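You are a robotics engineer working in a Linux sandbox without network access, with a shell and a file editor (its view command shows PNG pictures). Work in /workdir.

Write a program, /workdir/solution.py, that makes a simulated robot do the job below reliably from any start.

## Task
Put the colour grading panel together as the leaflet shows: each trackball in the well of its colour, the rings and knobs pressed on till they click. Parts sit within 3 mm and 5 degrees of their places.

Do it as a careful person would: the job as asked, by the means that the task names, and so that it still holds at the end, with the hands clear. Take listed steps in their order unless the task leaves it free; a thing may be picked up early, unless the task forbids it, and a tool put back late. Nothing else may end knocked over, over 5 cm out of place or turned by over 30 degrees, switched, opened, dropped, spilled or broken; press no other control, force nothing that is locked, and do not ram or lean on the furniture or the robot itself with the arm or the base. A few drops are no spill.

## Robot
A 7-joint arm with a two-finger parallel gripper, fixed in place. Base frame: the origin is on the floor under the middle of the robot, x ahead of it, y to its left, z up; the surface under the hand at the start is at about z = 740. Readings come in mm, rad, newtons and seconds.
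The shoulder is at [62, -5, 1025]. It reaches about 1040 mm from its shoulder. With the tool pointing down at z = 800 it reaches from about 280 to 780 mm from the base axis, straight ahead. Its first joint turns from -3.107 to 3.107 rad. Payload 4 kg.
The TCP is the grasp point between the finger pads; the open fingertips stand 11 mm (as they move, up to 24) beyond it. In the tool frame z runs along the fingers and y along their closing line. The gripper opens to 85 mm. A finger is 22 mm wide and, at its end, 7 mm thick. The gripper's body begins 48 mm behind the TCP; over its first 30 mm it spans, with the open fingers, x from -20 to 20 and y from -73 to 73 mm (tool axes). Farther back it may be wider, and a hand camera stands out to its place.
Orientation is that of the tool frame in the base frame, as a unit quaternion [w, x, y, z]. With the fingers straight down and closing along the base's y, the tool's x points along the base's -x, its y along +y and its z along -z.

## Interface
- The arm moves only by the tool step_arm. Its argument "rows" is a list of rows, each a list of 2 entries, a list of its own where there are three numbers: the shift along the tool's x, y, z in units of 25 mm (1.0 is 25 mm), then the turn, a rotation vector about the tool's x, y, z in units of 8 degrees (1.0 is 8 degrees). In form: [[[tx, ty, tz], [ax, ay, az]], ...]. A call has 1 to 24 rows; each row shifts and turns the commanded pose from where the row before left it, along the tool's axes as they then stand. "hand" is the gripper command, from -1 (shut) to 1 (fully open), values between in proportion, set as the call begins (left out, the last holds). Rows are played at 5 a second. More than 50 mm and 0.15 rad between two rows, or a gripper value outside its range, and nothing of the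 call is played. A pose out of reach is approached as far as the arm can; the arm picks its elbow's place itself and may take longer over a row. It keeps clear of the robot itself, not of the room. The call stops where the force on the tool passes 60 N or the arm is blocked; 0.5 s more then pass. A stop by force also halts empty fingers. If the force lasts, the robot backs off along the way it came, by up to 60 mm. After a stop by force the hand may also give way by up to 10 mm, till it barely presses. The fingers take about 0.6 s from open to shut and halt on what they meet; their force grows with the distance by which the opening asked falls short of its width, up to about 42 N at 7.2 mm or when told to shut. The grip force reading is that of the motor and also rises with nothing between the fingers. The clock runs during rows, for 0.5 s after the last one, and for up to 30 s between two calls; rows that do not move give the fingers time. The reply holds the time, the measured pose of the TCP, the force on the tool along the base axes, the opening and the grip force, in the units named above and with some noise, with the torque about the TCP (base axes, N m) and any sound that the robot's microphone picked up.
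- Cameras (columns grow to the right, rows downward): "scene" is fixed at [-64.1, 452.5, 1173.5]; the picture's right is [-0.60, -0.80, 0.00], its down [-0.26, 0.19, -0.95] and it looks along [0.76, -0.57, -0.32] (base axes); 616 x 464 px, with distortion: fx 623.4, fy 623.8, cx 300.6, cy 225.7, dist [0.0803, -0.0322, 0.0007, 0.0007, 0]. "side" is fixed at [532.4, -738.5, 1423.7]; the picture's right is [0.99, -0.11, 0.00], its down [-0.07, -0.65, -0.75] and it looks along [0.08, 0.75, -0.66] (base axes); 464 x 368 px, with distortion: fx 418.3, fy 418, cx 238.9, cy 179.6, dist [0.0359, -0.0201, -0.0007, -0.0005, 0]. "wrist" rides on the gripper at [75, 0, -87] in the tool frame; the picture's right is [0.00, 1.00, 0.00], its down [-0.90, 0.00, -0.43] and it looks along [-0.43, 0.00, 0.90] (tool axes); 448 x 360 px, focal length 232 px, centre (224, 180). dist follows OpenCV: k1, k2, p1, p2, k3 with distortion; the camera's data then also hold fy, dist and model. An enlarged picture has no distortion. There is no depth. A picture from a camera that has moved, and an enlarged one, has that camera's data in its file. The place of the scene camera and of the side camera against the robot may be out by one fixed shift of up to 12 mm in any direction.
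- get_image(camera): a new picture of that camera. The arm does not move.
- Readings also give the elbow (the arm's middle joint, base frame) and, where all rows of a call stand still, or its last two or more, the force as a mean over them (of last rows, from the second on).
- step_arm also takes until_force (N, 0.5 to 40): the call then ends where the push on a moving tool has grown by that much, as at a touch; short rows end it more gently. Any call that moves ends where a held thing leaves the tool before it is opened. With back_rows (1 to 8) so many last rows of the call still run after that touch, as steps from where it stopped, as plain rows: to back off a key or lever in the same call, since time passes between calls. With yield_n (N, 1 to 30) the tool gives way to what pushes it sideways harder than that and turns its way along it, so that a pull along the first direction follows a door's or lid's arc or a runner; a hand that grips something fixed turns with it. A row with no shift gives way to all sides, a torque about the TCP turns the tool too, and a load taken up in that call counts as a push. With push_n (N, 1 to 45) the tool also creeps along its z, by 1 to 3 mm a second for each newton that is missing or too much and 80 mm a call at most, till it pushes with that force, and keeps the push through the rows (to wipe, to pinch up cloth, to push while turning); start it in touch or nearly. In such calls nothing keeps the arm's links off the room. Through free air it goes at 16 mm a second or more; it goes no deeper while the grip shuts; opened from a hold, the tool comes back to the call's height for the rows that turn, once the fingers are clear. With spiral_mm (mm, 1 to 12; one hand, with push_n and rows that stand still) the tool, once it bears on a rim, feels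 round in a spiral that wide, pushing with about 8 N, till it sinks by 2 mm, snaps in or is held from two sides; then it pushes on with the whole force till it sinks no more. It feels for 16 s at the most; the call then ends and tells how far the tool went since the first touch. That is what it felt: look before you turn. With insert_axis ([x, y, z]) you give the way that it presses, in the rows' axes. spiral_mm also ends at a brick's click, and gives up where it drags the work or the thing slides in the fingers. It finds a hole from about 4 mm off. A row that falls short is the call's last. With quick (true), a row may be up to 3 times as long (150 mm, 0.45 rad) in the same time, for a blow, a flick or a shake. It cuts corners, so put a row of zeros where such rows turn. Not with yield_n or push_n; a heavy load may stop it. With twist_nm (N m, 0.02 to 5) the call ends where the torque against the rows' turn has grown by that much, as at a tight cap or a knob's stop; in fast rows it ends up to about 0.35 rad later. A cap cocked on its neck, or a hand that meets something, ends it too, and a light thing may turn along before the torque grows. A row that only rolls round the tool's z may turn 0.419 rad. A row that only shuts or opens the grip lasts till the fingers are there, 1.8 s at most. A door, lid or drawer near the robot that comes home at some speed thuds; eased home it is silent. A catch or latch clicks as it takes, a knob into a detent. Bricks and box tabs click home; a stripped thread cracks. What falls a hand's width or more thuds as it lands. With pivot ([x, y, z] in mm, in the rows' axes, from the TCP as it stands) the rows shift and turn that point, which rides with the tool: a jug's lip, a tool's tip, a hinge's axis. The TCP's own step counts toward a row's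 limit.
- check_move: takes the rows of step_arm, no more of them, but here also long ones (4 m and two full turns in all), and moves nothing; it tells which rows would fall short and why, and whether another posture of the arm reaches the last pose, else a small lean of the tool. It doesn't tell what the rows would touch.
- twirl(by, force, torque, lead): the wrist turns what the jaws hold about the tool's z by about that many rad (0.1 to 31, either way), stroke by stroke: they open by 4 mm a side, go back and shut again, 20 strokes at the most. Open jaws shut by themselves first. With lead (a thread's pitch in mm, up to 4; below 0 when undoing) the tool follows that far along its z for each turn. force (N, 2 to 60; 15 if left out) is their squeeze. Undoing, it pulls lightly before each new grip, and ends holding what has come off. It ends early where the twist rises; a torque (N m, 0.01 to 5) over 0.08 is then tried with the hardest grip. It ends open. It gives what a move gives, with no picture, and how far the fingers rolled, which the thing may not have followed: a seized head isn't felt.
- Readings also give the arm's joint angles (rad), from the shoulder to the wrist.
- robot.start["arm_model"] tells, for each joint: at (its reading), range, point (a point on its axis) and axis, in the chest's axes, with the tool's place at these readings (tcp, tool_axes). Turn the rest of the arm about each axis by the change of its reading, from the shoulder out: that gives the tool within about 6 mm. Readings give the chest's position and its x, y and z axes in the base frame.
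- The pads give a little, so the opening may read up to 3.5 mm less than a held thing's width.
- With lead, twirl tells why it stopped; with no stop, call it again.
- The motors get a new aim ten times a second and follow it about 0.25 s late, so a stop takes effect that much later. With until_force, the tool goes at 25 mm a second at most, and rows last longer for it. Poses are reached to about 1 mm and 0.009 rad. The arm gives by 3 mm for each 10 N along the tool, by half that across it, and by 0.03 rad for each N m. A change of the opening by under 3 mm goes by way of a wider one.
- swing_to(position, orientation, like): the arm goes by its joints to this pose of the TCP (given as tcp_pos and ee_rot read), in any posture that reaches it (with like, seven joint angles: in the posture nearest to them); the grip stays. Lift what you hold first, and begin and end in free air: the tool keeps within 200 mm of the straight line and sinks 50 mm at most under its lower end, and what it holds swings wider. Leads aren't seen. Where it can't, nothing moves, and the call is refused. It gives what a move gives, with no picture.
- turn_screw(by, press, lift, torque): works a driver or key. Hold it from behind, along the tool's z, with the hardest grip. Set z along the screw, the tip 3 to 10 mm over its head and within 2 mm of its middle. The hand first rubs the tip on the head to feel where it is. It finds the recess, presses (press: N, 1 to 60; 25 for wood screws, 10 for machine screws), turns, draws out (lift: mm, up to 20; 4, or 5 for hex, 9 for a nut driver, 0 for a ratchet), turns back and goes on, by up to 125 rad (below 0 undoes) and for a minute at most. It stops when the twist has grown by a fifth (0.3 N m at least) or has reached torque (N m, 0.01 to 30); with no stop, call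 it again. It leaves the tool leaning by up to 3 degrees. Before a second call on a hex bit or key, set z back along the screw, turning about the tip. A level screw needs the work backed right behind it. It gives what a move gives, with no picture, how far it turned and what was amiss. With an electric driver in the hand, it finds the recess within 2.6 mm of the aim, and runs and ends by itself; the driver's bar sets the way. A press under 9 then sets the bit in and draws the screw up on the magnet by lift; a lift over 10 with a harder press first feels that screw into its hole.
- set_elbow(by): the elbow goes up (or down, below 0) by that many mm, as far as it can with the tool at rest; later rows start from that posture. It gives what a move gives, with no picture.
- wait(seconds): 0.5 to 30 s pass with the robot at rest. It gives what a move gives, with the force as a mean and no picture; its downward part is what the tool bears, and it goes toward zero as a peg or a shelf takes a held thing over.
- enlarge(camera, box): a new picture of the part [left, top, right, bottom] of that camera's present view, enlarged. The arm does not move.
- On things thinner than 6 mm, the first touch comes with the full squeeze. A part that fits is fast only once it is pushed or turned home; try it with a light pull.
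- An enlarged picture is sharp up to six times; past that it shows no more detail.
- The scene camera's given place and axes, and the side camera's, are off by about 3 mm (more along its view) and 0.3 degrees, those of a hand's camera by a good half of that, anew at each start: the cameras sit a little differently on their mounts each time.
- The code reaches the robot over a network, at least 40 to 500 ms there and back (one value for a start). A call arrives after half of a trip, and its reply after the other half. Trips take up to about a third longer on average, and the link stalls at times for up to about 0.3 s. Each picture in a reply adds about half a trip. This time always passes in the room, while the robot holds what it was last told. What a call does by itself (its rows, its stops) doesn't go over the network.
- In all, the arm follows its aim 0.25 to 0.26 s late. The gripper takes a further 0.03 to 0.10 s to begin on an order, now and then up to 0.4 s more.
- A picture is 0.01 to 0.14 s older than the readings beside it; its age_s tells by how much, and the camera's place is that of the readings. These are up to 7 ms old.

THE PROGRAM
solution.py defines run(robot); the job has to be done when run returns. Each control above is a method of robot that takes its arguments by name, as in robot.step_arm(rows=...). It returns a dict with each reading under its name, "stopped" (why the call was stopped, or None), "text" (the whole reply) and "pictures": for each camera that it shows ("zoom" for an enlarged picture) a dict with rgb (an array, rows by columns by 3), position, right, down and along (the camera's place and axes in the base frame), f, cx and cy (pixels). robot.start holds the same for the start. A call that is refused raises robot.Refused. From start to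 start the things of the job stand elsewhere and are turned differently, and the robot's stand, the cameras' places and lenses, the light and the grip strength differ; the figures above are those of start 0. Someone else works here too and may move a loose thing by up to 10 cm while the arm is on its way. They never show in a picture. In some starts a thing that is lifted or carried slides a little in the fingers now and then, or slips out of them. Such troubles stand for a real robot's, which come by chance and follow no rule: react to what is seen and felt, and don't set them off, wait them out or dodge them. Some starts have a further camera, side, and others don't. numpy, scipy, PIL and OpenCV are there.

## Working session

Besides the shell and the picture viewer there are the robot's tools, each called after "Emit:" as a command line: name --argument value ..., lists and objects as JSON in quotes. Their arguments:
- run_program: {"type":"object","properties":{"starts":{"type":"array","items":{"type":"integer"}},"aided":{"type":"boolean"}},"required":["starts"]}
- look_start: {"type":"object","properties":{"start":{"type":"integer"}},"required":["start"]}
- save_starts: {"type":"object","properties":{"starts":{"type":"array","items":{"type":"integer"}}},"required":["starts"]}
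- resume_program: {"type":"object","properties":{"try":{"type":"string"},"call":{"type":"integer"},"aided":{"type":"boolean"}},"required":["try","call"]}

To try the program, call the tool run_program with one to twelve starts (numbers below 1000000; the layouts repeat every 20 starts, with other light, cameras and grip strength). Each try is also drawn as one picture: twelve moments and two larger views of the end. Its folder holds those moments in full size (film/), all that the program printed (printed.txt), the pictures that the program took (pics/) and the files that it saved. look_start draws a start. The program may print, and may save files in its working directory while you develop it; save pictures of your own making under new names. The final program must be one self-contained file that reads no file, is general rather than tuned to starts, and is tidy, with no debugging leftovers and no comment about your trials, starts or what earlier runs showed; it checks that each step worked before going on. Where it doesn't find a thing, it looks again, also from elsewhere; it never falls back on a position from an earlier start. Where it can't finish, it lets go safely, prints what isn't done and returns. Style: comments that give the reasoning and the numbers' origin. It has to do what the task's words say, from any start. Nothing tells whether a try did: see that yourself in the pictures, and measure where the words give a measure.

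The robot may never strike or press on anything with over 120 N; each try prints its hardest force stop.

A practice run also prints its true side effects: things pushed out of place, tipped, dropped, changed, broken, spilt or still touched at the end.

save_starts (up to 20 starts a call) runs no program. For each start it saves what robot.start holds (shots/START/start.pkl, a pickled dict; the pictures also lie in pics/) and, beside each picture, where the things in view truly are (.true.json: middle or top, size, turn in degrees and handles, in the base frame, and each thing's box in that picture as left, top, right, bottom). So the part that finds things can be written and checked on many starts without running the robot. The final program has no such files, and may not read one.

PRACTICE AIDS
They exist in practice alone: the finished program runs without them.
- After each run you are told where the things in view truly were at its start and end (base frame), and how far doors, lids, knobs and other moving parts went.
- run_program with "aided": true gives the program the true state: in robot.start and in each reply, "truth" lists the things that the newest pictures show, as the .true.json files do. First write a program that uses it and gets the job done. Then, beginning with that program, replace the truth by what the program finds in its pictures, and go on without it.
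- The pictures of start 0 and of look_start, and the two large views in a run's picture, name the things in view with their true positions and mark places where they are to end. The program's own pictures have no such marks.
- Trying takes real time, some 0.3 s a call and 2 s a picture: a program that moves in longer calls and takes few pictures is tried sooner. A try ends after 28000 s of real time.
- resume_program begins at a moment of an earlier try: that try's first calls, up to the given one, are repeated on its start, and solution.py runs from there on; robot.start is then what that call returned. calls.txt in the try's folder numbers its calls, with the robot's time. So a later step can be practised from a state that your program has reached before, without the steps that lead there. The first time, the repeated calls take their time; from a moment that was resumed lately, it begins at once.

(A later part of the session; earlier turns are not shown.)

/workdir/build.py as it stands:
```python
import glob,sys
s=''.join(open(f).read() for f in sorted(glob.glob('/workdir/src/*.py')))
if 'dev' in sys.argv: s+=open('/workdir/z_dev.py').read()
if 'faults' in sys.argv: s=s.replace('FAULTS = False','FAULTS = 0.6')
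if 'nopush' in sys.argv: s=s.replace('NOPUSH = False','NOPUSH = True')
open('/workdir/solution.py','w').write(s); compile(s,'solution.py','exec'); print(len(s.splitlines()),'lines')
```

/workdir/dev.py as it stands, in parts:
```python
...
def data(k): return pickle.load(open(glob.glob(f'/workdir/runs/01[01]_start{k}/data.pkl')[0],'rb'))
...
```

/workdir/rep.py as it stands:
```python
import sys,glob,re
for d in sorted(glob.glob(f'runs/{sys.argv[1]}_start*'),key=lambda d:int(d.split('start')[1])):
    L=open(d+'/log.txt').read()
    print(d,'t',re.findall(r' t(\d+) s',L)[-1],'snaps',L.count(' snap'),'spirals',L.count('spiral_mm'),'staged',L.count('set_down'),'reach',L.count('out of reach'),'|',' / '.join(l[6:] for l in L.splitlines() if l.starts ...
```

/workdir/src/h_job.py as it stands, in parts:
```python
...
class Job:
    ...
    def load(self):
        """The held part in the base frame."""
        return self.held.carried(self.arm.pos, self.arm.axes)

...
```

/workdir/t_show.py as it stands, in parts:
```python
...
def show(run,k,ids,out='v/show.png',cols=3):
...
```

```bash
cd /workdir && cat runs/007_start0/log.txt | cut -c1-200 | tail -16; python - <<'E'
import cv2,numpy as np,pickle,glob
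ims=[]
for k,i in ((40,29),(46,29),(48,29),(54,31)):
    D=pickle.load(open(f'runs/017_start{k}/data.pkl','rb')); ims.append(D['pics'][i]['pic']['rgb'][...,::-1])
for n in ('thr4','thr5'): ims.append(cv2.imread(f'runs/007_start0/{n}.png'))
ims=[cv2.resize((255*(m/255.)**0.7).astype(np.uint8),(520,418)) for m in ims]
cv2.imwrite('v/show.png',np.vstack([np.hstack(ims[:3]),np.hstack(ims[3:])]))
E
```

```text
 34.7 [688.7, -310.2, 837.6] err [-2.3  0.8 -0.4] [-0.2 -0.   0.2] F [0.4, -0.3, -1.6] M [0.0, -0.06, 0.0] w 85.4 0.2  
 38.1 [689.7, -311.1, 838.1] err [-1.3 -0.1  0.1] [-0.3 -0.1  0.2] F [-0.5, 0.3, 0.0] M [-0.02, -0.02, 0.0] w 85.4 0.1  
 41.6 [690.6, -310.0, 837.9] err [-0.4  1.  -0.1] [ 0.  -0.1  0.1] F [0.3, -0.4, -0.7] M [-0.01, 0.0, -0.02] w 85.4 0.1  
at ring 48.0 [690.4, -310.8, 771.0] err [-0.6  0.2 -1. ] [ 0.1 -0.2 -0.1] F [-0.4, 0.2, -0.2] M [-0.01, 0.02, 0.01] w 74.1 0.0  
grip 49.8 [690.5, -310.5, 771.2] err [-0.5  0.5 -0.8] [ 0.1 -0.2 -0.1] F [0.2, -0.8, -1.0] M [0.01, 0.04, -0.01] w 57.5 41.6  {'mean force': [-0.08, -0.06, 0.33]}
('trackball ring', [691.0, -311.0, 758.0], 0, [751.0, 765.0])
lift 51.4 [690.2, -310.6, 773.4] err [-0.8  0.4 -1.6] [ 0.1 -0.2 -0.1] F [0.6, 0.4, -0.1] M [0.02, 0.0, 0.01] w 57.5 41.7  
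pull 53.2 [693.1, -312.1, 773.9] err [0. 0. 0.] [ 0.2  0.1 -0.2] F [-0.6, -0.3, -0.3] M [-0.01, 0.03, 0.02] w 57.5 41.7 stopped in row 4: the force on the tool changed by as much as was aske {'stopped
('trackball ring', [693.0, -312.0, 760.0], 1, [753.0, 767.0])
up 56.3 [692.6, -312.3, 786.0] err [0. 0. 0.] [ 0.1 -0.1  0.2] F [-3.3, 1.6, -3.5] M [0.02, -0.01, -0.01] w 57.5 41.1 stopped in row 9: the force on the tool changed by as much as was aske {'stopped i
('trackball ring', [692.0, -312.0, 771.0], 18, [753.0, 790.0])
```

View /workdir/v/show.png

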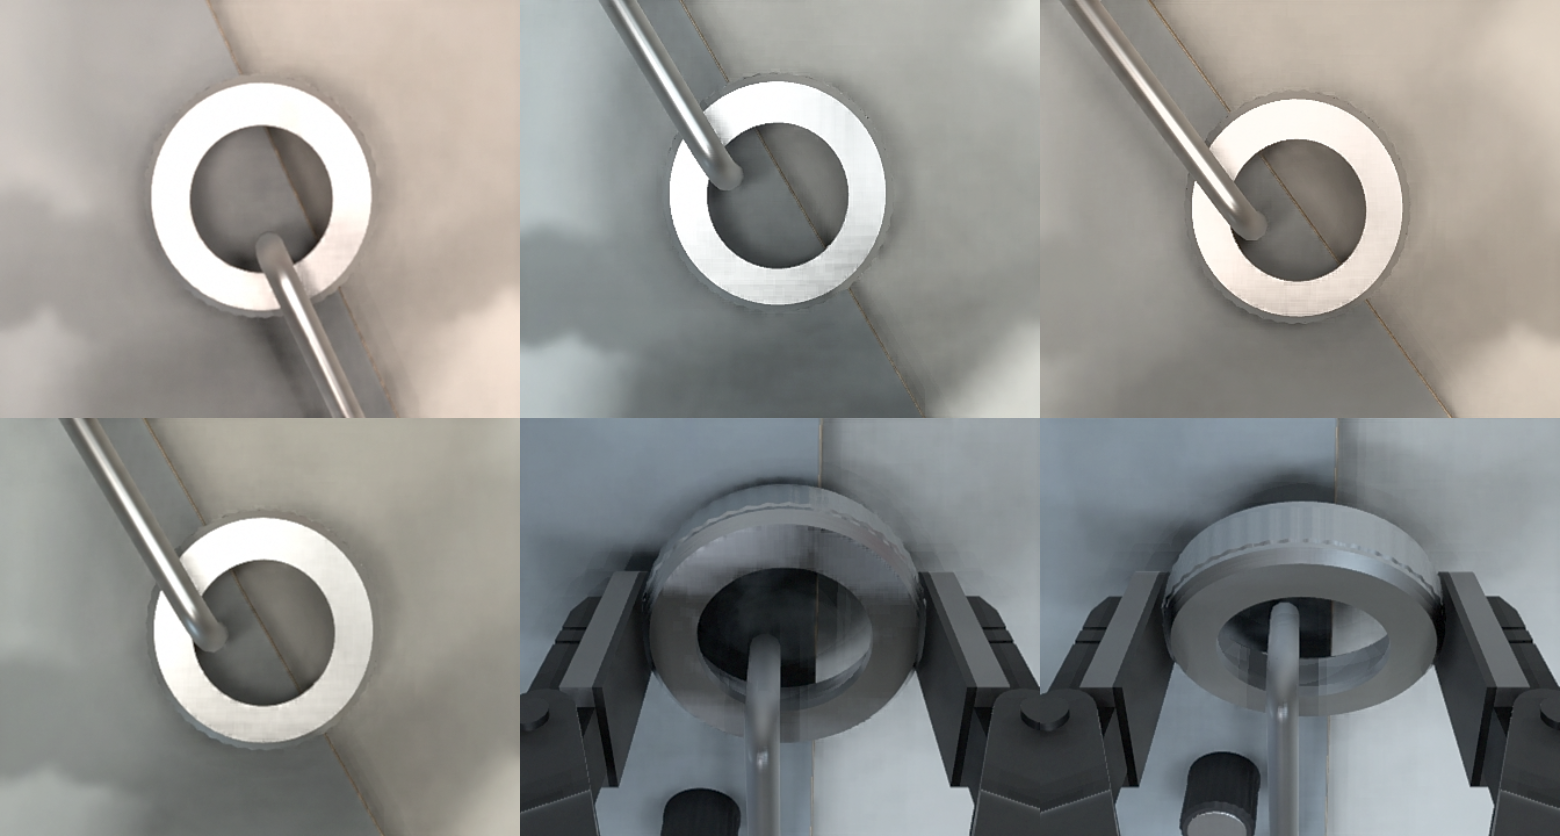

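```bash
cd /workdir && python build.py dev && cp solution.py v/good_020.py
```

```text
1660 lines
```

Emit:
run_program --starts '[81,82,83,84,85,87,89,90,91,92,96,97]'

```text
start 81: the program ran to its end; ended at 419 s after 238 calls; force stops 0; side effects: none; picture: runs/020_start81/film.png
truly, at the start (base frame, mm): blue trackball middle [679.0, 203.0, 769.0], turned 20.0 degrees; green trackball middle [585.0, 291.0, 769.0], turned 157.0 degrees; red trackball middle [717.0, 292.0, 769.0], turned 7.0 degrees; trackball ring middle [558.0, -266.0, 758.0], turned -127.0 degrees; trackball ring middle [528.0, -141.0, 758.0], turned -65.0 degrees; trackball ring middle [709.0, -212.0, 758.0], turned -174.0 degrees; panel knob middle [648.0, -191.0, 760.0], turned -30.0 degrees; panel knob middle [800.0, 27.0, 749.0], turned 112.0 degrees; panel knob middle [481.0, -17.0, 749.0], turned 10.0 degrees; panel knob middle [474.0, -212.0, 749.0], turned 13.0 degrees; panel parts board middle [640.0, 30.0, 761.0], turned -90.0 degrees; grading panel middle [685.0, 30.0, 771.0], turned -90.0 degrees
truly, at the end (base frame, mm): blue trackball middle [655.0, 115.0, 784.0], turned -36.0 degrees; green trackball middle [655.0, 30.0, 784.0], turned 127.0 degrees; red trackball middle [655.0, -54.0, 784.0], turned -22.0 degrees; trackball ring middle [655.0, -55.0, 786.0], turned -109.0 degrees; trackball ring middle [655.0, 115.0, 786.0], turned -35.0 degrees; trackball ring middle [655.0, 30.0, 786.0], turned -164.0 degrees; panel knob middle [727.0, -5.0, 790.0], turned -10.0 degrees; panel knob middle [727.0, 135.0, 790.0], turned 121.0 degrees; panel knob middle [727.0, 65.0, 790.0], turned 20.0 degrees; panel knob middle [727.0, -75.0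, 790.0], turned 24.0 degrees; grading panel middle [685.0, 30.0, 771.0], turned -90.0 degrees; panel parts board middle [640.0, 30.0, 761.0], turned -90.0 degrees; grading panel leaflet middle [968.0, 93.0, 873.0], turned -85.0 degrees
[370] Trying again: the knob is no longer where it was.
[413] The panel is together.

start 82: the program ran to its end; ended at 434 s after 291 calls; force stops 0; side effects: none; picture: runs/020_start82/film.png
truly, at the start (base frame, mm): blue trackball middle [223.0, 529.0, 758.0], turned 6.0 degrees; green trackball middle [291.0, 627.0, 769.0], turned 134.0 degrees; red trackball middle [568.0, 433.0, 758.0], turned -102.0 degrees; trackball ring middle [287.0, 210.0, 758.0], turned 148.0 degrees; trackball ring middle [496.0, 82.0, 758.0], turned -100.0 degrees; trackball ring middle [267.0, 77.0, 755.0], turned -106.0 degrees; panel knob middle [360.0, 636.0, 760.0], turned -174.0 degrees; panel knob middle [523.0, 549.0, 760.0], turned -32.0 degrees; panel knob middle [311.0, 288.0, 760.0], turned -87.0 degrees; panel knob middle [296.0, 514.0, 760.0], turned -43.0 degrees
truly, at the end (base frame, mm): blue trackball middle [404.0, 464.0, 784.0], turned 35.0 degrees; green trackball middle [405.0, 380.0, 784.0], turned 114.0 degrees; red trackball middle [405.0, 295.0, 784.0], turned 143.0 degrees; trackball ring middle [405.0, 295.0, 786.0], turned 156.0 degrees; trackball ring middle [404.0, 465.0, 786.0], turned -60.0 degrees; trackball ring middle [405.0, 380.0, 786.0], turned -76.0 degrees; panel knob middle [477.0, 275.0, 790.0], turned 146.0 degrees; panel knob middle [476.0, 485.0, 790.0], turned -32.0 degrees; panel knob middle [477.0, 345.0, 790.0], turned -98.0 degrees; panel knob middle [477.0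, 415.0, 790.0], turned -63.0 degrees; grading panel middle [435.0, 380.0, 771.0], turned -90.0 degrees; panel parts board middle [390.0, 380.0, 761.0], turned -90.0 degrees; grading panel leaflet middle [724.0, 442.0, 873.0], turned -95.0 degrees
[152] Trying again: the fingers met something beside the ring.
[432] The panel is together.

start 83: the program ran to its end; ended at 413 s after 276 calls; force stops 0; side effects: none; picture: runs/020_start83/film.png
truly, at the start (base frame, mm): blue trackball middle [431.0, 170.0, 769.0], turned 107.0 degrees; green trackball middle [369.0, -16.0, 758.0], turned -118.0 degrees; red trackball middle [463.0, 23.0, 769.0], turned 10.0 degrees; trackball ring middle [667.0, -336.0, 758.0], turned -3.0 degrees; trackball ring middle [410.0, -241.0, 758.0], turned 88.0 degrees; trackball ring middle [541.0, -372.0, 757.0], turned -16.0 degrees; panel knob middle [698.0, -34.0, 749.0], turned -87.0 degrees; panel knob middle [429.0, -351.0, 760.0], turned -126.0 degrees; panel knob middle [549.0, 95.0, 760.0], turned -91.0 degrees; panel knob middle [598.0, -390.0, 750.0], turned -5.0 degrees; grading panel middle [585.0, -70.0, 771.0], turned -90.0 degrees; panel parts board middle [540.0, -70.0, 761.0], turned -90.0 degrees
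truly, at the end (base frame, mm): blue trackball middle [555.0, 15.0, 784.0], turned 77.0 degrees; green trackball middle [555.0, -70.0, 784.0], turned -128.0 degrees; red trackball middle [556.0, -155.0, 784.0], turned -10.0 degrees; trackball ring middle [555.0, -70.0, 786.0], turned 52.0 degrees; trackball ring middle [555.0, 15.0, 786.0], turned 124.0 degrees; trackball ring middle [555.0, -155.0, 786.0], turned 53.0 degrees; panel knob middle [627.0, -35.0, 790.0], turned -107.0 degrees; panel knob middle [627.0, -105.0, 790.0], turned -84.0 degrees; panel knob middle [627.0, 35.0, 790.0], turned -161.0 degrees; panel knob middle [627.0, -175.0, 790.0], turned -10.0 degrees; grading panel middle [585.0, -70.0, 771.0], turned -90.0 degrees; panel parts board middle [540.0, -70.0, 761.0], turned -90.0 degrees; grading panel leaflet middle [887.0, -114.0, 873.0], turned -90.0 degrees
[144] Trying again: the ring slipped out.
[379] Trying again: the knob slipped out.
[411] The panel is together.

start 84: the program ran to its end; ended at 420 s after 252 calls; force stops 0; side effects: none; picture: runs/020_start84/film.png
truly, at the start (base frame, mm): blue trackball middle [777.0, 161.0, 769.0], turned -161.0 degrees; green trackball middle [569.0, 154.0, 769.0], turned -44.0 degrees; red trackball middle [475.0, 129.0, 758.0], turned -34.0 degrees; trackball ring middle [519.0, -206.0, 758.0], turned 133.0 degrees; trackball ring middle [647.0, -281.0, 758.0], turned -154.0 degrees; trackball ring middle [537.0, -92.0, 758.0], turned 156.0 degrees; panel knob middle [547.0, 213.0, 760.0], turned 42.0 degrees; panel knob middle [486.0, 37.0, 750.0], turned 94.0 degrees; panel knob middle [554.0, -298.0, 760.0], turned 170.0 degrees; panel knob middle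 [481.0, -295.0, 749.0], turned -23.0 degrees; panel parts board middle [640.0, -20.0, 761.0], turned -90.0 degrees; grading panel middle [685.0, -20.0, 771.0], turned -90.0 degrees
truly, at the end (base frame, mm): blue trackball middle [655.0, 66.0, 784.0], turned -151.0 degrees; green trackball middle [656.0, -20.0, 784.0], turned -71.0 degrees; red trackball middle [655.0, -105.0, 784.0], turned -57.0 degrees; trackball ring middle [655.0, -20.0, 786.0], turned 153.0 degrees; trackball ring middle [655.0, -105.0, 786.0], turned -74.0 degrees; trackball ring middle [655.0, 65.0, 786.0], turned 176.0 degrees; panel knob middle [727.0, 85.0, 790.0], turned 112.0 degrees; panel knob middle [727.0, -125.0, 790.0], turned -81.0 degrees; panel knob middle [727.0, 15.0, 790.0], turned -160.0 degrees; panel knob middle [727.0, -55.0, 790.0], turned -23.0 degrees; grading panel middle [685.0, -20.0, 771.0], turned -90.0 degrees; panel parts board middle [640.0, -20.0, 761.0], turned -90.0 degrees; grading panel leaflet middle [957.0, -35.0, 873.0], turned -82.0 degrees
[415] The panel is together.

start 85: the program ran to its end; ended at 334 s after 227 calls; force stops 0; side effects: none; picture: runs/020_start85/film.png
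truly, at the start (base frame, mm): blue trackball middle [636.0, 166.0, 769.0], turned -103.0 degrees; green trackball middle [422.0, 87.0, 769.0], turned -18.0 degrees; red trackball middle [510.0, 197.0, 769.0], turned -116.0 degrees; trackball ring middle [384.0, -296.0, 754.0], turned 103.0 degrees; trackball ring middle [647.0, -283.0, 758.0], turned 52.0 degrees; trackball ring middle [534.0, -377.0, 756.0], turned -37.0 degrees; panel knob middle [410.0, 38.0, 760.0], turned 167.0 degrees; panel knob middle [375.0, -96.0, 749.0], turned 178.0 degrees; panel knob middle [449.0, -214.0, 760.0], turned 130.0 degrees; panel knob middle [602.0, -358.0, 760.0], turned -113.0 degrees; panel parts board middle [540.0, -70.0, 761.0], turned -90.0 degrees; grading panel middle [585.0, -70.0, 771.0], turned -90.0 degrees
truly, at the end (base frame, mm): blue trackball middle [555.0, 15.0, 784.0], turned -123.0 degrees; green trackball middle [555.0, -70.0, 784.0], turned -56.0 degrees; red trackball middle [555.0, -155.0, 784.0], turned 134.0 degrees; trackball ring middle [555.0, -70.0, 786.0], turned 118.0 degrees; trackball ring middle [555.0, 15.0, 786.0], turned 82.0 degrees; trackball ring middle [555.0, -155.0, 786.0], turned 34.0 degrees; panel knob middle [627.0, 35.0, 790.0], turned 153.0 degrees; panel knob middle [627.0, -105.0, 790.0], turned -172.0 degrees; panel knob middle [627.0, -35.0, 790.0], turned 160.0 degrees; panel knob middle [627.0, -175.0, 790.0], turned -113.0 degrees; grading panel middle [585.0, -70.0, 771.0], turned -90.0 degrees; panel parts board middle [540.0, -70.0, 761.0], turned -90.0 degrees; grading panel leaflet middle [888.0, -129.0, 873.0], turned -90.0 degrees
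[332] The panel is together.

start 87: the program ran to its end; ended at 354 s after 226 calls; force stops 0; side effects: none; picture: runs/020_start87/film.png
truly, at the start (base frame, mm): blue trackball middle [470.0, -40.0, 769.0], turned 158.0 degrees; green trackball middle [510.0, -107.0, 769.0], turned 92.0 degrees; red trackball middle [763.0, -212.0, 758.0], turned -46.0 degrees; trackball ring middle [434.0, -138.0, 754.0], turned -17.0 degrees; trackball ring middle [466.0, -416.0, 756.0], turned -20.0 degrees; trackball ring middle [580.0, -377.0, 758.0], turned -91.0 degrees; panel knob middle [524.0, -58.0, 760.0], turned 44.0 degrees; panel knob middle [746.0, 31.0, 749.0], turned -56.0 degrees; panel knob middle [528.0, 153.0, 760.0], turned 109.0 degrees; panel knob middle [511.0, -288.0, 760.0], turned -29.0 degrees; panel parts board middle [590.0, -120.0, 761.0], turned -90.0 degrees; grading panel middle [635.0, -120.0, 771.0], turned -90.0 degrees
truly, at the end (base frame, mm): blue trackball middle [605.0, -35.0, 784.0], turned 157.0 degrees; green trackball middle [605.0, -120.0, 784.0], turned 72.0 degrees; red trackball middle [605.0, -204.0, 784.0], turned -75.0 degrees; trackball ring middle [605.0, -35.0, 786.0], turned 13.0 degrees; trackball ring middle [605.0, -205.0, 786.0], turned 52.0 degrees; trackball ring middle [605.0, -120.0, 786.0], turned -21.0 degrees; panel knob middle [677.0, -85.0, 790.0], turned 44.0 degrees; panel knob middle [677.0, -15.0, 790.0], turned -56.0 degrees; panel knob middle [677.0, -225.0, 790.0], turned 69.0 degrees; panel knob middle [677.0, -155.0, 790.0], turned -9.0 degrees; grading panel middle [635.0, -120.0, 771.0], turned -90.0 degrees; panel parts board middle [590.0, -120.0, 761.0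], turned -90.0 degrees; grading panel leaflet middle [926.0, -109.0, 873.0], turned -93.0 degrees
[349] The panel is together.

start 89: the program ran to its end; ended at 408 s after 226 calls; force stops 0; side effects: none; picture: runs/020_start89/film.png
truly, at the start (base frame, mm): blue trackball middle [471.0, 310.0, 769.0], turned -172.0 degrees; green trackball middle [533.0, 284.0, 769.0], turned -54.0 degrees; red trackball middle [701.0, 272.0, 758.0], turned 65.0 degrees; trackball ring middle [416.0, -174.0, 758.0], turned 3.0 degrees; trackball ring middle [540.0, -180.0, 758.0], turned 90.0 degrees; trackball ring middle [631.0, -226.0, 758.0], turned -61.0 degrees; panel knob middle [655.0, 201.0, 760.0], turned 33.0 degrees; panel knob middle [450.0, 101.0, 760.0], turned 94.0 degrees; panel knob middle [713.0, 195.0, 749.0], turned 152.0 degrees; panel knob middle [727.0, 76.0, 749.0], turned -48.0 degrees; panel parts board middle [540.0, 30.0, 761.0], turned -90.0 degrees; grading panel middle [585.0, 30.0, 771.0], turned -90.0 degrees
truly, at the end (base frame, mm): blue trackball middle [555.0, 115.0, 784.0], turned 157.0 degrees; green trackball middle [555.0, 31.0, 784.0], turned -125.0 degrees; red trackball middle [555.0, -55.0, 784.0], turned 26.0 degrees; trackball ring middle [555.0, 30.0, 786.0], turned 33.0 degrees; trackball ring middle [555.0, 115.0, 786.0], turned 120.0 degrees; trackball ring middle [555.0, -55.0, 786.0], turned -51.0 degrees; panel knob middle [627.0, 135.0, 790.0], turned 44.0 degrees; panel knob middle [627.0, -5.0, 790.0], turned 75.0 degrees; panel knob middle [627.0, -75.0, 790.0], turned 161.0 degrees; panel knob middle [627.0, 65.0, 790.0], turned -27.0 degrees; grading panel middle [585.0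, 30.0, 771.0], turned -90.0 degrees; panel parts board middle [540.0, 30.0, 761.0], turned -90.0 degrees; grading panel leaflet middle [876.0, 14.0, 873.0], turned -89.0 degrees
[402] The panel is together.

start 90: the program ran to its end; ended at 441 s after 257 calls; force stops 0; side effects: none; picture: runs/020_start90/film.png
truly, at the start (base frame, mm): blue trackball middle [712.0, -87.0, 758.0], turned -71.0 degrees; green trackball middle [667.0, 75.0, 769.0], turned -31.0 degrees; red trackball middle [402.0, -18.0, 769.0], turned 90.0 degrees; trackball ring middle [618.0, -424.0, 757.0], turned 141.0 degrees; trackball ring middle [380.0, -326.0, 753.0], turned 13.0 degrees; trackball ring middle [662.0, -328.0, 758.0], turned 173.0 degrees; panel knob middle [379.0, 51.0, 750.0], turned 89.0 degrees; panel knob middle [500.0, 56.0, 760.0], turned -118.0 degrees; panel knob middle [462.0, -273.0, 760.0], turned 80.0 degrees; panel knob middle [717.0, -34.0, 749.0], turned -33.0 degrees; grading panel middle [585.0, -120.0, 771.0], turned -90.0 degrees; panel parts board middle [540.0, -120.0, 761.0], turned -90.0 degrees; yellow t-shirt middle [735.0, 459.0, 774.0]
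truly, at the end (base frame, mm): blue trackball middle [560.0, -34.0, 784.0], turned -45.0 degrees; green trackball middle [558.0, -118.0, 784.0], turned -102.0 degrees; red trackball middle [556.0, -203.0, 784.0], turned 68.0 degrees; trackball ring middle [556.0, -203.0, 786.0], turned 127.0 degrees; trackball ring middle [558.0, -118.0, 786.0], turned 32.0 degrees; trackball ring middle [560.0, -33.0, 786.0], turned -127.0 degrees; panel knob middle [628.0, -225.0, 790.0], turned -80.0 degrees; panel knob middle [631.0, -85.0, 790.0], turned -128.0 degrees; panel knob middle [629.0, -155.0, 790.0], turned 99.0 degrees; panel knob middle [632.0, -15.0, 790.0], turned -14.0 degrees; grading panel middle [588.0, -119.0, 771.0], turned -91.0 degrees; panel parts board middle [540.0, -120.0, 761.0], turned -90.0 degrees; grading panel leaflet middle [866.0, -146.0, 873.0], turned -95.0 degrees
[437] The panel is together.

start 91: the program ran to its end; ended at 447 s after 276 calls; force stops 0; side effects: none; picture: runs/020_start91/film.png
truly, at the start (base frame, mm): blue trackball middle [797.0, 206.0, 758.0], turned 176.0 degrees; green trackball middle [708.0, 299.0, 769.0], turned -99.0 degrees; red trackball middle [518.0, 310.0, 769.0], turned 65.0 degrees; trackball ring middle [546.0, -277.0, 756.0], turned 49.0 degrees; trackball ring middle [543.0, -175.0, 758.0], turned 45.0 degrees; trackball ring middle [723.0, -211.0, 758.0], turned -87.0 degrees; panel knob middle [507.0, 169.0, 760.0], turned -115.0 degrees; panel knob middle [465.0, 129.0, 749.0], turned 4.0 degrees; panel knob middle [480.0, -17.0, 749.0], turned -69.0 degrees; panel knob middle [472.0, 246.0, 750.0], turned -82.0 degrees
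truly, at the end (base frame, mm): blue trackball middle [655.0, 115.0, 784.0], turned -175.0 degrees; green trackball middle [655.0, 30.0, 784.0], turned -118.0 degrees; red trackball middle [656.0, -54.0, 784.0], turned 39.0 degrees; trackball ring middle [655.0, -55.0, 786.0], turned 74.0 degrees; trackball ring middle [655.0, 115.0, 786.0], turned 76.0 degrees; trackball ring middle [655.0, 30.0, 786.0], turned -59.0 degrees; panel knob middle [727.0, 135.0, 790.0], turned -131.0 degrees; panel knob middle [727.0, -5.0, 790.0], turned -15.0 degrees; panel knob middle [727.0, 65.0, 790.0], turned -60.0 degrees; panel knob middle [727.0, -75.0, 790.0], turned -19.0 degrees; grading panel middle [685.0, 30.0, 771.0], turned -90.0 degrees; panel parts board middle [640.0, 30.0, 761.0], turned -90.0 degrees; grading panel leaflet middle [975.0, -50.0, 873.0], turned -80.0 degrees
[164] Trying again: the fingers missed the ring.
[251] Trying again: the ring slipped out.
[443] The panel is together.

start 92: the program ran to its end; ended at 372 s after 236 calls; force stops 0; side effects: none; picture: runs/020_start92/film.png
truly, at the start (base frame, mm): blue trackball middle [529.0, -9.0, 758.0], turned -77.0 degrees; green trackball middle [558.0, -222.0, 769.0], turned 152.0 degrees; red trackball middle [711.0, 146.0, 769.0], turned 180.0 degrees; trackball ring middle [585.0, -416.0, 758.0], turned -75.0 degrees; trackball ring middle [770.0, -416.0, 758.0], turned 1.0 degrees; trackball ring middle [847.0, -328.0, 754.0], turned 159.0 degrees; panel knob middle [615.0, -265.0, 760.0], turned 40.0 degrees; panel knob middle [587.0, -158.0, 760.0], turned -67.0 degrees; panel knob middle [571.0, 143.0, 760.0], turned -80.0 degrees; panel knob middle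 [766.0, 83.0, 760.0], turned 141.0 degrees; panel parts board middle [690.0, -120.0, 761.0], turned -90.0 degrees; grading panel middle [735.0, -120.0, 771.0], turned -90.0 degrees
truly, at the end (base frame, mm): blue trackball middle [705.0, -35.0, 784.0], turned -77.0 degrees; green trackball middle [705.0, -120.0, 784.0], turned 162.0 degrees; red trackball middle [705.0, -205.0, 784.0], turned 72.0 degrees; trackball ring middle [705.0, -120.0, 786.0], turned -45.0 degrees; trackball ring middle [705.0, -35.0, 786.0], turned 32.0 degrees; trackball ring middle [705.0, -205.0, 786.0], turned 180.0 degrees; panel knob middle [777.0, -155.0, 790.0], turned 50.0 degrees; panel knob middle [777.0, -85.0, 790.0], turned -57.0 degrees; panel knob middle [777.0, -225.0, 790.0], turned -121.0 degrees; panel knob middle [777.0, -15.0, 790.0], turned 131.0 degrees; grading panel middle [735.0, -120.0, 771.0], turned -90.0 degrees; panel parts board middle [690.0, -120.0, 761.0], turned -90.0 degrees; grading panel leaflet middle [985.0, -48.0, 873.0], turned -83.0 degrees
[370] The panel is together.

start 96: the program ran to its end; ended at 471 s after 238 calls; force stops 0; side effects: none; picture: runs/020_start96/film.png
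truly, at the start (base frame, mm): blue trackball middle [731.0, 246.0, 769.0], turned -73.0 degrees; green trackball middle [619.0, 260.0, 769.0], turned -56.0 degrees; red trackball middle [580.0, -62.0, 769.0], turned 35.0 degrees; trackball ring middle [577.0, -305.0, 758.0], turned -142.0 degrees; trackball ring middle [699.0, -291.0, 758.0], turned 61.0 degrees; trackball ring middle [845.0, -270.0, 754.0], turned 4.0 degrees; panel knob middle [511.0, -49.0, 749.0], turned 160.0 degrees; panel knob middle [523.0, 126.0, 749.0], turned 155.0 degrees; panel knob middle [527.0, -214.0, 749.0], turned 128.0 degrees; panel knob middle [520.0, 166.0, 749.0], turned -155.0 degrees
truly, at the end (base frame, mm): blue trackball middle [705.0, 66.0, 784.0], turned -138.0 degrees; green trackball middle [705.0, -20.0, 784.0], turned -86.0 degrees; red trackball middle [705.0, -104.0, 784.0], turned 35.0 degrees; trackball ring middle [705.0, -20.0, 786.0], turned -112.0 degrees; trackball ring middle [705.0, 65.0, 786.0], turned 160.0 degrees; trackball ring middle [705.0, -105.0, 786.0], turned 33.0 degrees; panel knob middle [777.0, 15.0, 790.0], turned -160.0 degrees; panel knob middle [777.0, 85.0, 790.0], turned 120.0 degrees; panel knob middle [777.0, -55.0, 790.0], turned 128.0 degrees; panel knob middle [777.0, -125.0, 790.0], turned -176.0 degrees; grading panel middle [735.0, -20.0, 771.0], turned -90.0 degrees; panel parts board middle [690.0, -20.0, 761.0], turned -90.0 degrees; grading panel leaflet middle [1032.0, 56.0, 873.0], turned -110.0 degrees
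[463] The panel is together.

start 97: the program ran to its end; ended at 498 s after 245 calls; force stops 0; side effects: none; picture: runs/020_start97/film.png
truly, at the start (base frame, mm): blue trackball middle [547.0, 76.0, 769.0], turned -120.0 degrees; green trackball middle [676.0, 103.0, 769.0], turned -14.0 degrees; red trackball middle [478.0, 123.0, 769.0], turned -2.0 degrees; trackball ring middle [513.0, -408.0, 758.0], turned 89.0 degrees; trackball ring middle [446.0, -320.0, 757.0], turned 50.0 degrees; trackball ring middle [745.0, -384.0, 754.0], turned 33.0 degrees; panel knob middle [471.0, 68.0, 760.0], turned 3.0 degrees; panel knob middle [755.0, -9.0, 749.0], turned 70.0 degrees; panel knob middle [425.0, -204.0, 749.0], turned 0.0 degrees; panel knob middle [431.0, -112.0, 750.0], turned -82.0 degrees; grading panel middle [635.0, -170.0, 771.0], turned -90.0 degrees; panel parts board middle [590.0, -170.0, 761.0], turned -90.0 degrees
truly, at the end (base frame, mm): blue trackball middle [605.0, -85.0, 784.0], turned -160.0 degrees; green trackball middle [605.0, -169.0, 784.0], turned -44.0 degrees; red trackball middle [605.0, -255.0, 784.0], turned -47.0 degrees; trackball ring middle [605.0, -170.0, 786.0], turned 109.0 degrees; trackball ring middle [605.0, -85.0, 786.0], turned 68.0 degrees; trackball ring middle [605.0, -255.0, 786.0], turned 71.0 degrees; panel knob middle [677.0, -205.0, 790.0], turned -24.0 degrees; panel knob middle [677.0, -65.0, 790.0], turned 61.0 degrees; panel knob middle [677.0, -135.0, 790.0], turned 10.0 degrees; panel knob middle [677.0, -275.0, 790.0], turned 179.0 degrees; grading panel middle [635.0, -170.0, 771.0], turned -90.0 degrees; panel parts board middle [590.0, -170.0, 761.0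], turned -90.0 degrees; grading panel leaflet middle [923.0, -273.0, 873.0], turned -90.0 degrees
[489] The panel is together.
```

```bash
cd /workdir && python rep.py 020 | cut -c1-200; python t_snap.py | grep 020_; grep -n "^track\|^===== fit" runs/020_start90/log.txt | cut -c1-90
```

```text
runs/020_start81 t 413 snaps 7 spirals 2 staged 0 reach 0 | Trying again: the knob is no longer where it was. / The panel is together. 
runs/020_start82 t 432 snaps 8 spirals 2 staged 0 reach 0 | Trying again: the fingers met something beside the ring. / The panel is together. 
runs/020_start83 t 411 snaps 7 spirals 1 staged 1 reach 0 | Trying again: the ring slipped out. / Trying again: the knob slipped out. / The panel is together. 
runs/020_start84 t 415 snaps 7 spirals 0 staged 1 reach 0 | The panel is together. 
runs/020_start85 t 332 snaps 7 spirals 0 staged 0 reach 0 | The panel is together. 
runs/020_start87 t 349 snaps 7 spirals 0 staged 0 reach 0 | The panel is together. 
runs/020_start89 t 402 snaps 7 spirals 2 staged 0 reach 0 | The panel is together. 
runs/020_start90 t 437 snaps 7 spirals 2 staged 1 reach 0 | The panel is together. 
runs/020_start91 t 443 snaps 7 spirals 0 staged 1 reach 0 | Trying again: the fingers missed the ring. / Trying again: the ring slipped out. / The panel is together. 
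runs/020_start92 t 370 snaps 7 spirals 1 staged 1 reach 0 | The panel is together. 
runs/020_start96 t 463 snaps 7 spirals 0 staged 1 reach 0 | The panel is together. 
runs/020_start97 t 489 snaps 7 spirals 0 staged 1 reach 0 | The panel is together. 
6:track [ 0.  -5.5  0.3] -0.10 s1.00
27:===== fit blue ball[-30.  85.   5.] t0 h0 s0.00
43:track [ 0.2 -0.   0. ] 0.07 s1.00
55:===== fit green ball[-30.   0.   5.] t0 h0 s0.00
73:track [-0.3 -0.  -0. ] -0.08 s0.99
85:===== fit red ball[-30. -85.   5.] t0 h0 s0.00
103:track [0.2 0.1 0. ] -0.05 s0.96
115:===== fit ring[-30.  85.   7.] t0 h0 s0.00
139:track [0.  0.1 0. ] 0.02 s1.00
153:===== fit ring[-30.   0.   7.] t0 h0 s0.00
172:track [3.  0.9 0. ] -1.07 s1.00
184:===== fit ring[-30. -85.   7.] t0 h0 s0.00
203:track [-0.4  0.3 -0. ] 0.04 s0.99
217:===== fit knob[ 42.  105.   11.5] t0 h0 s0.00
233:track [ 0.  -0.3  0. ] -0.01 s0.86
245:===== fit knob[42.  35.  11.5] t0 h0 s0.00
263:track [ 0.5 -0.3 -0. ] -0.04 s0.93
275:===== fit knob[ 42.  -35.   11.5] t0 h0 s0.00
292:track [-0.2  0.4 -0. ] 0.02 s0.98
304:===== fit knob[  42.  -105.    11.5] t0 h0 s0.00
354:track [ 0. -0.  0.] -0.03 s0.96
368:track [ 0.2 -0.2 -0. ] 0.03 s1.00Traceback (most recent call last):
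  File "/workdir/t_snap.py", line 24, in <module>
    if len(seq)==1 and seq[0].endswith('!'): C[kind,'direct']+=1; C[kind,round(float(seq[0][4:-1]))]+=1
                                                                               ~~~~~^^^^^^^^^^^^^^
ValueError: could not convert string to float: 'r+16.5'
```

```bash
cd /workdir && grep -B14 -A14 "PRINT Trying" runs/020_start82/log.txt | cut -c1-200; echo; grep -B12 -A6 "missed the ring" runs/020_start91/log.txt | cut -c1-200
```

```text
  #80 t144 step_ 5  [-27.3 -86.1  59.1] y40 l0 F[ 0.  -0.4  0.6] w45.6  
  #81 pic 22
is_home True
===== fit ring[-30.  85.   7.] t0 h0 s0.00
plan 0.8 held[ 0.   0.  15.6] lean0.0 roll0.0 s0.00 slack 7 slide [0. 0. 0.] pick [-147.6 -170.4   -5.7] goal ring[-30.  85.   7.] t0 h0 s0.00 0.3s
  #82 t146 step_ 5 {'hand': 0.69} [-147.9 -171.    56.3] y40 l0 F[ 0.6 -0.4  0.2] w72.4  
look_at ring[-147.6 -170.4  -21.2] t0 h79 s0.80
  #83 pic 23
 -> ring[-147.7 -170.   -21.2] t0 h-151 s0.83
plan 0.7 held[ 0.   0.  15.6] lean0.0 roll0.0 s0.00 slack 7 slide [0. 0. 0.] pick [-147.7 -170.    -5.7] goal ring[-30.  85.   7.] t0 h0 s0.00 0.3s
  #84 t148 step_ 2 {'hand': 0.69} [-147.7 -171.8   35.1] y40 l0 F[ 0.6  1.  -0.5] w72.4  
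  #85 t149 step_ 3 {'until_force': 6} [-147.9 -169.    26.5] y40 l0 F[-0.2  0.2 -0.2] w72.4  
  #86 t150 step_ 4 {'until_force': 6} [-147.2 -169.2   10.9] y40 l0 F[ 0.1  0.2 -0.1] w72.4  
  #87 t152 step_ 4 {'until_force': 6} [-148.3 -170.6    0.4] y40 l0 F[0.2 0.7 2.4] w72.4  stopped in row 4: the force on the tool changed by as much as was asked; the commanded pose now lies on the ro
PRINT Trying again: the fingers met something beside the ring.
recover
  #88 t154 step_ 8  [-147.9 -170.1   57.6] y40 l0 F[-1.1  0.7 -0.6] w72.4  
  #89 t156 step_ 8 {'hand': 1.0} [-31.8 -36.3 233.1] y46 l10 F[ 0.4 -0.6  0.2] w85.1  
  #90 pic 24
track [-0.  -0.4 -0. ] 0.04 s1.00
plan 0.3 held[ 0.   0.  15.6] lean0.0 roll0.0 s0.00 slack 7 slide [0. 0. 0.] pick [  61.  -295.5   -1.8] goal ring[-30.  85.   7.] t0 h0 s0.00 0.3s
  #91 t159 step_ 10 {'hand': 0.69} [  59.3 -295.3   61.6] y69 l8 F[-0.8 -0.1  0.3] w72.2  
look_at ring[  61.3 -297.6  -17.2] t8 h99 s0.86
  #92 pic 25
 -> ring[  61.1 -298.   -21.2] t0 h82 s0.77
plan 0.0 held[ 0.   0.  15.6] lean0.0 roll0.0 s0.00 slack 7 slide [0. 0. 0.] pick [  61.1 -298.    -5.7] goal ring[-30.  85.   7.] t0 h0 s0.00 0.1s
  #93 t162 step_ 10 {'hand': 0.69} [  60.3 -298.5   57. ] y10 l0 F[ 0.3  0.  -0.1] w72.2  
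look_at ring[  61.1 -298.   -21.2] t0 h82 s0.77
  #94 pic 26

plan 0.0 held[ 0.   0.  15.6] lean0.0 roll0.0 s0.00 slack 7 slide [0. 0. 0.] pick [-141.7 -205.1   -5.7] goal ring[-30.  85.   7.] t0 h0 s0.00 0.2s
  #80 t150 step_ 2 {'hand': 0.69} [-140.6 -204.4   35. ] y-20 l0 F[ 0.5 -0.1  0.7] w72.0  
  #81 t151 step_ 3 {'until_force': 6} [-141.7 -204.7   24.1] y-20 l0 F[ 0.9  0.5 -0.3] w72.0  
  #82 t152 step_ 3 {'until_force': 6} [-142.5 -205.6   10.7] y-20 l0 F[-0.1  0.6  0.7] w72.0  
  #83 t154 step_ 4 {'until_force': 6} [-141.5 -204.4   -5.8] y-20 l0 F[-0.5  0.5  1.3] w72.0  
  #84 t154 step_ 1 {'until_force': 4} [-141.1 -205.5   -5.5] y-20 l0 F[ 1.1 -1.  -0.4] w72.0  
  #85 t160 step_ 2 {'hand': -1.0} [-141.2 -205.4   -3.3] y-20 l0 F[-0.9  0.3  3.7] w0.2  
  #86 t162 step_ 2 {'hand': 0.69} [-141.5 -206.    -5.5] y-20 l0 F[-0.2  0.2  0.5] w72.1  
search_near
  #87 t164 step_ 9 {'hand': 1.0} [-190.  -186.4  201.7] y-20 l10 F[ 0.  -0.4 -0.5] w85.1  
  #88 pic 24
loose ring[-138.5 -306.9  -23.2] t19 h-90 s0.88; ring[  38.6 -240.8  -21.2] t0 h-133 s0.84; knob[-204.5  -47.   -30.5] t0 h107 s0.99; knob[-211.7  215.8  -28.8] t90 h7 s0.99; knob[-219.6   98.9  -30.5
PRINT Trying again: the fingers missed the ring.
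recover
  #89 t166 step_ 2  [-189.8 -186.7  201.3] y-20 l10 F[-0.2  0.4 -0.2] w85.1  
  #90 t168 step_ 7 {'hand': 1.0} [-52.5  -3.3 229.5] y3 l10 F[0.1 1.  0.3] w85.1  
  #91 pic 25
track [ 0.6  0.1 -0. ] 0.03 s1.00
plan 0.0 held[ 0.   0.  15.6] lean0.0 roll0.0 s0.00 slack 7 slide [0. 0. 0.] pick [ -60.7 -222.3   -5.7] goal ring[-30.  85.   7.] t0 h0 s0.00 0.2s
```

```bash
cd /workdir && sed -n 115,183p runs/020_start90/log.txt | cut -c1-200; sed -i "s/if len(seq)==1 and seq\[0\].endswith('!'):/if len(seq)==1 and seq[0].endswith('!') and seq[0][0]=='p':/" t_snap.py; python t_snap.py | grep 020_
```

```text
===== fit ring[-30.  85.   7.] t0 h0 s0.00
plan 0.0 held[ 0.   0.  15.6] lean0.0 roll0.0 s0.00 slack 7 slide [0. 0. 0.] pick [  74.9 -208.5   -0.3] goal ring[-30.  85.   7.] t0 h0 s0.00 0.1s
  #78 t149 step_ 6 {'hand': 0.69} [  76.5 -208.9   58.9] y-29 l12 F[-0.1 -0.1 -0.2] w71.9  
look_at ring[  78.  -208.4  -15.5] t12 h-180 s0.82
  #79 pic 23
 -> ring[  77.  -208.   -21.2] t0 h-123 s0.77
plan 0.1 held[ 0.   0.  15.6] lean0.0 roll0.0 s0.00 slack 7 slide [0. 0. 0.] pick [  77.  -208.    -5.7] goal ring[-30.  85.   7.] t0 h0 s0.00 0.1s
  #80 t152 step_ 7 {'hand': 0.69} [  76.2 -208.7   57.9] y-60 l0 F[ 0.  -0.9  0.7] w71.9  
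look_at ring[  77.  -208.   -21.2] t0 h-123 s0.77
  #81 pic 24
 -> ring[  77.  -207.8  -21.2] t0 h158 s0.87
plan 0.1 held[ 0.   0.  15.6] lean0.0 roll0.0 s0.00 slack 7 slide [0. 0. 0.] pick [  77.  -207.8   -5.7] goal ring[-30.  85.   7.] t0 h0 s0.00 0.3s
  #82 t154 step_ 2 {'hand': 0.69} [  77.3 -209.7   36. ] y-60 l0 F[-0.2  0.5 -0.6] w71.9  
  #83 t155 step_ 3 {'until_force': 6} [  77.  -207.5   25.2] y-60 l0 F[ 0.5 -0.7  0.1] w71.9  
  #84 t156 step_ 3 {'until_force': 6} [  77.5 -206.9    9.7] y-60 l0 F[-0.1  0.6 -0.6] w71.9  
  #85 t158 step_ 4 {'until_force': 6} [  77.  -207.1   -6. ] y-60 l0 F[-0.1 -0.3 -0.6] w71.9  
  #86 t159 step_ 1 {'until_force': 4} [  76.1 -207.6   -5.1] y-60 l0 F[-0.4  0.1  0.2] w71.9  
  #87 t160 step_ 1 {'until_force': 4} [  77.6 -208.2   -5.2] y-60 l0 F[-0.4 -0.2  0.2] w71.9  
  #88 t161 step_ 1 {'until_force': 4} [  76.4 -207.8   -5.5] y-60 l0 F[ 1.8  0.  -0.1] w71.9  
  #89 t162 step_ 2 {'hand': -1.0} [  76.8 -207.5   -5. ] y-60 l0 F[ 0.2 -0.2 -0.3] w57.1  
  #90 t164 step_ 2 {'until_force': 12} [  76.4 -208.3    1.4] y-60 l0 F[-0.2  0.3 -0.1] w57.1  
press_on
  #91 t168 step_ 19  [-33.   84.9  50.2] y0 l0 F[-0.3 -0.7 -0.2] w57.1  
  #92 pic 25
track [0.  0.1 0. ] 0.02 s1.00
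load held[ 0.4 -0.  16.3] lean0.1 roll0.0 s0.87
  #93 pic 26
 -> held[ 0.9  0.8 15.7] lean-0.5 roll-0.3 s0.85
  #94 t171 step_ 3 {'until_force': 6} [-31.4  85.4  36.6] y0 l1 F[ 0.3 -0.5  0.1] w57.1  
  #95 t172 step_ 1 {'until_force': 9} [-30.6  84.9  33.6] y0 l1 F[-0.5 -0.5 -0.3] w57.1  
  #96 t173 step_ 1 {'until_force': 9} [-29.9  86.   28.9] y0 l1 F[ 0.6  0.5 -0.3] w57.1  
  #97 t175 step_ 9 {'until_force': 9} [-29.9  86.1  27.1] y0 l1 F[-0.7 -1.7  0.3] w57.1  stopped in row 7: the force on the tool changed by as much as was asked; the commanded pose now lies on the row
  #98 t176 step_ 2  [-29.4  87.2  29.3] y0 l0 F[-0.4  0.2 -0.2] w57.1  
  #99 t189 step_ 3 {'push_n': 12, 'spiral_mm': 4} [-25.3  86.9  22.4] y-2 l1 F[-0.5  1.1  1.1] w57.1 snap time_s: 188.7 tcp_pos: [560.2, -33.4, 801.9] ee_rot: [-0.007, 1.0, -0.02, -0.006] force: [-0.5
  #100 t190 step_ 1  [-25.3  86.9  22.4] y-2 l1 F[-0.6  0.5  0.2] w57.1  
let_go
  #101 t191 step_ 2 {'hand': 0.58} [-25.3  86.9  22.4] y-2 l1 F[-0.6  0.2  0.5] w67.2  
  #102 t193 step_ 6  [-24.9  86.9  56.9] y-2 l1 F[-0.8 -0.5  1.1] w67.2  
===== fit ring[-30.   0.   7.] t0 h0 s0.00
plan 0.1 held[ 0.   0.  15.6] lean0.0 roll0.0 s0.00 slack 7 slide [0. 0. 0.] pick [-208.7 -206.4  -10.6] goal ring[-30.   0.   7.] t0 h0 s0.00 0.2s
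  #103 t196 step_ 10 {'hand': 0.69} [-209.1 -205.5   61.5] y-29 l13 F[ 0.   0.5 -0.4] w72.5  
look_at ring[-205.1 -206.4  -25.8] t13 h-180 s0.71
  #104 pic 27
 -> ring[-205.3 -206.2  -25.8] t13 h-180 s0.73
plan 0.1 held[ 0.   0.  15.6] lean0.0 roll0.0 s0.00 slack 7 slide [0. 0. 0.] pick [-208.8 -206.2  -10.7] goal ring[-30.   0.   7.] t0 h0 s0.00 0.3s
  #105 t199 step_ 2 {'hand': 0.69} [-209.9 -205.    30.6] y-29 l13 F[ 0.1 -0.2 -0.8] w72.5  
  #106 t200 step_ 3 {'until_force': 6} [-207.8 -207.5   18.8] y-29 l13 F[ 0.1 -0.4  0. ] w72.5  
  #107 t202 step_ 3 {'until_force': 6} [-209.3 -206.3    6.5] y-29 l13 F[-0.3 -0.4 -0.5] w72.2  
  #108 t203 step_ 4 {'until_force': 6} [-209.8 -206.7  -10.9] y-29 l13 F[-0.2  1.   0.1] w72.3  
  #109 t204 step_ 1 {'until_force': 4} [-207.9 -206.   -11.3] y-29 l13 F[-0.5 -0.2  0.3] w72.3  
  #110 t205 step_ 1 {'until_force': 4} [-207.8 -206.   -10.3] y-29 l13 F[-0.4 -0.8  0.2] w72.3  
  #111 t206 step_ 1 {'until_force': 4} [-209.4 -206.6  -10.5] y-29 l13 F[ 0.   0.  -0.3] w72.3  
  #112 t208 step_ 2 {'hand': -1.0} [-209.3 -206.7  -10.2] y-29 l13 F[-0.2 -0.6  0.6] w57.8  
  #113 t209 step_ 2 {'until_force': 12} [-209.1 -206.6   -5.2] y-29 l13 F[ 0.7  0.5 -0.3] w57.8  
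press_on
  #114 t213 step_ 18  [-29.6  -0.2  46. ] y-10 l0 F[ 0.7  0.2 -0.6] w57.8  
  #115 pic 28
track [3.  0.9 0. ] -1.07 s1.00
load held[ 0.  -0.  16.1] lean-0.0 roll-0.0 s0.73
  #116 pic 29
 -> held[ 0.7  0.6 14.9] lean-1.2 roll-1.1 s0.87
  #117 t216 step_ 3 {'until_force': 6} [-29.5  -0.6  36.9] y-10 l1 F[-0.2 -0.2 -0.6] w57.8  
  #118 t217 step_ 1 {'until_force': 9} [-29.7   0.7  32.1] y-10 l1 F[-0.2 -1.3  0.5] w57.8  
  #119 t218 step_ 1 {'until_force': 9} [-30.9   0.2  28.3] y-10 l2 F[ 0.2 -1.   0. ] w57.8  
  #120 t220 step_ 9 {'until_force': 9} [-30.    0.   22.9] y-10 l1 F[0.2 0.6 0.5] w57.8 snap stopped in row 9: the force on the tool changed by as much as was asked; the commanded pose now lies on the
  #121 t221 step_ 1  [-30.1   0.1  22.8] y-10 l1 F[ 3.4 -0.4  1.3] w57.8  
let_go
  #122 t223 step_ 2 {'hand': 0.58} [-31.    0.4  21.8] y-10 l2 F[ 0.6 -0.5  0.3] w66.8  
  #123 t225 step_ 6  [-29.7  -0.8  57. ] y-10 l2 F[ 0.2 -0.3 -0.4] w66.8  
020_start81 ring push+6.7 spiral+0.9!
020_start81 ring push+3.5 spiral-0.1!
020_start82 ring push+5.4 spiral+0.6!
020_start82 ring push+0.4! POP other+13.1!
020_start82 knob push+7.3 spiral-0.2!
020_start83 ring push+5.7 spiral+0.9!
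020_start89 knob push+7.7 spiral-2.7!
020_start89 knob push+8.0 spiral-2.0!
020_start90 ring push+4.4 spiral-0.3!
020_start90 ring push+5.6 spiral+1.0!
020_start91 ring push+2.0 other+16.2!
020_start92 ring push+5.0 spiral+0.6!
```

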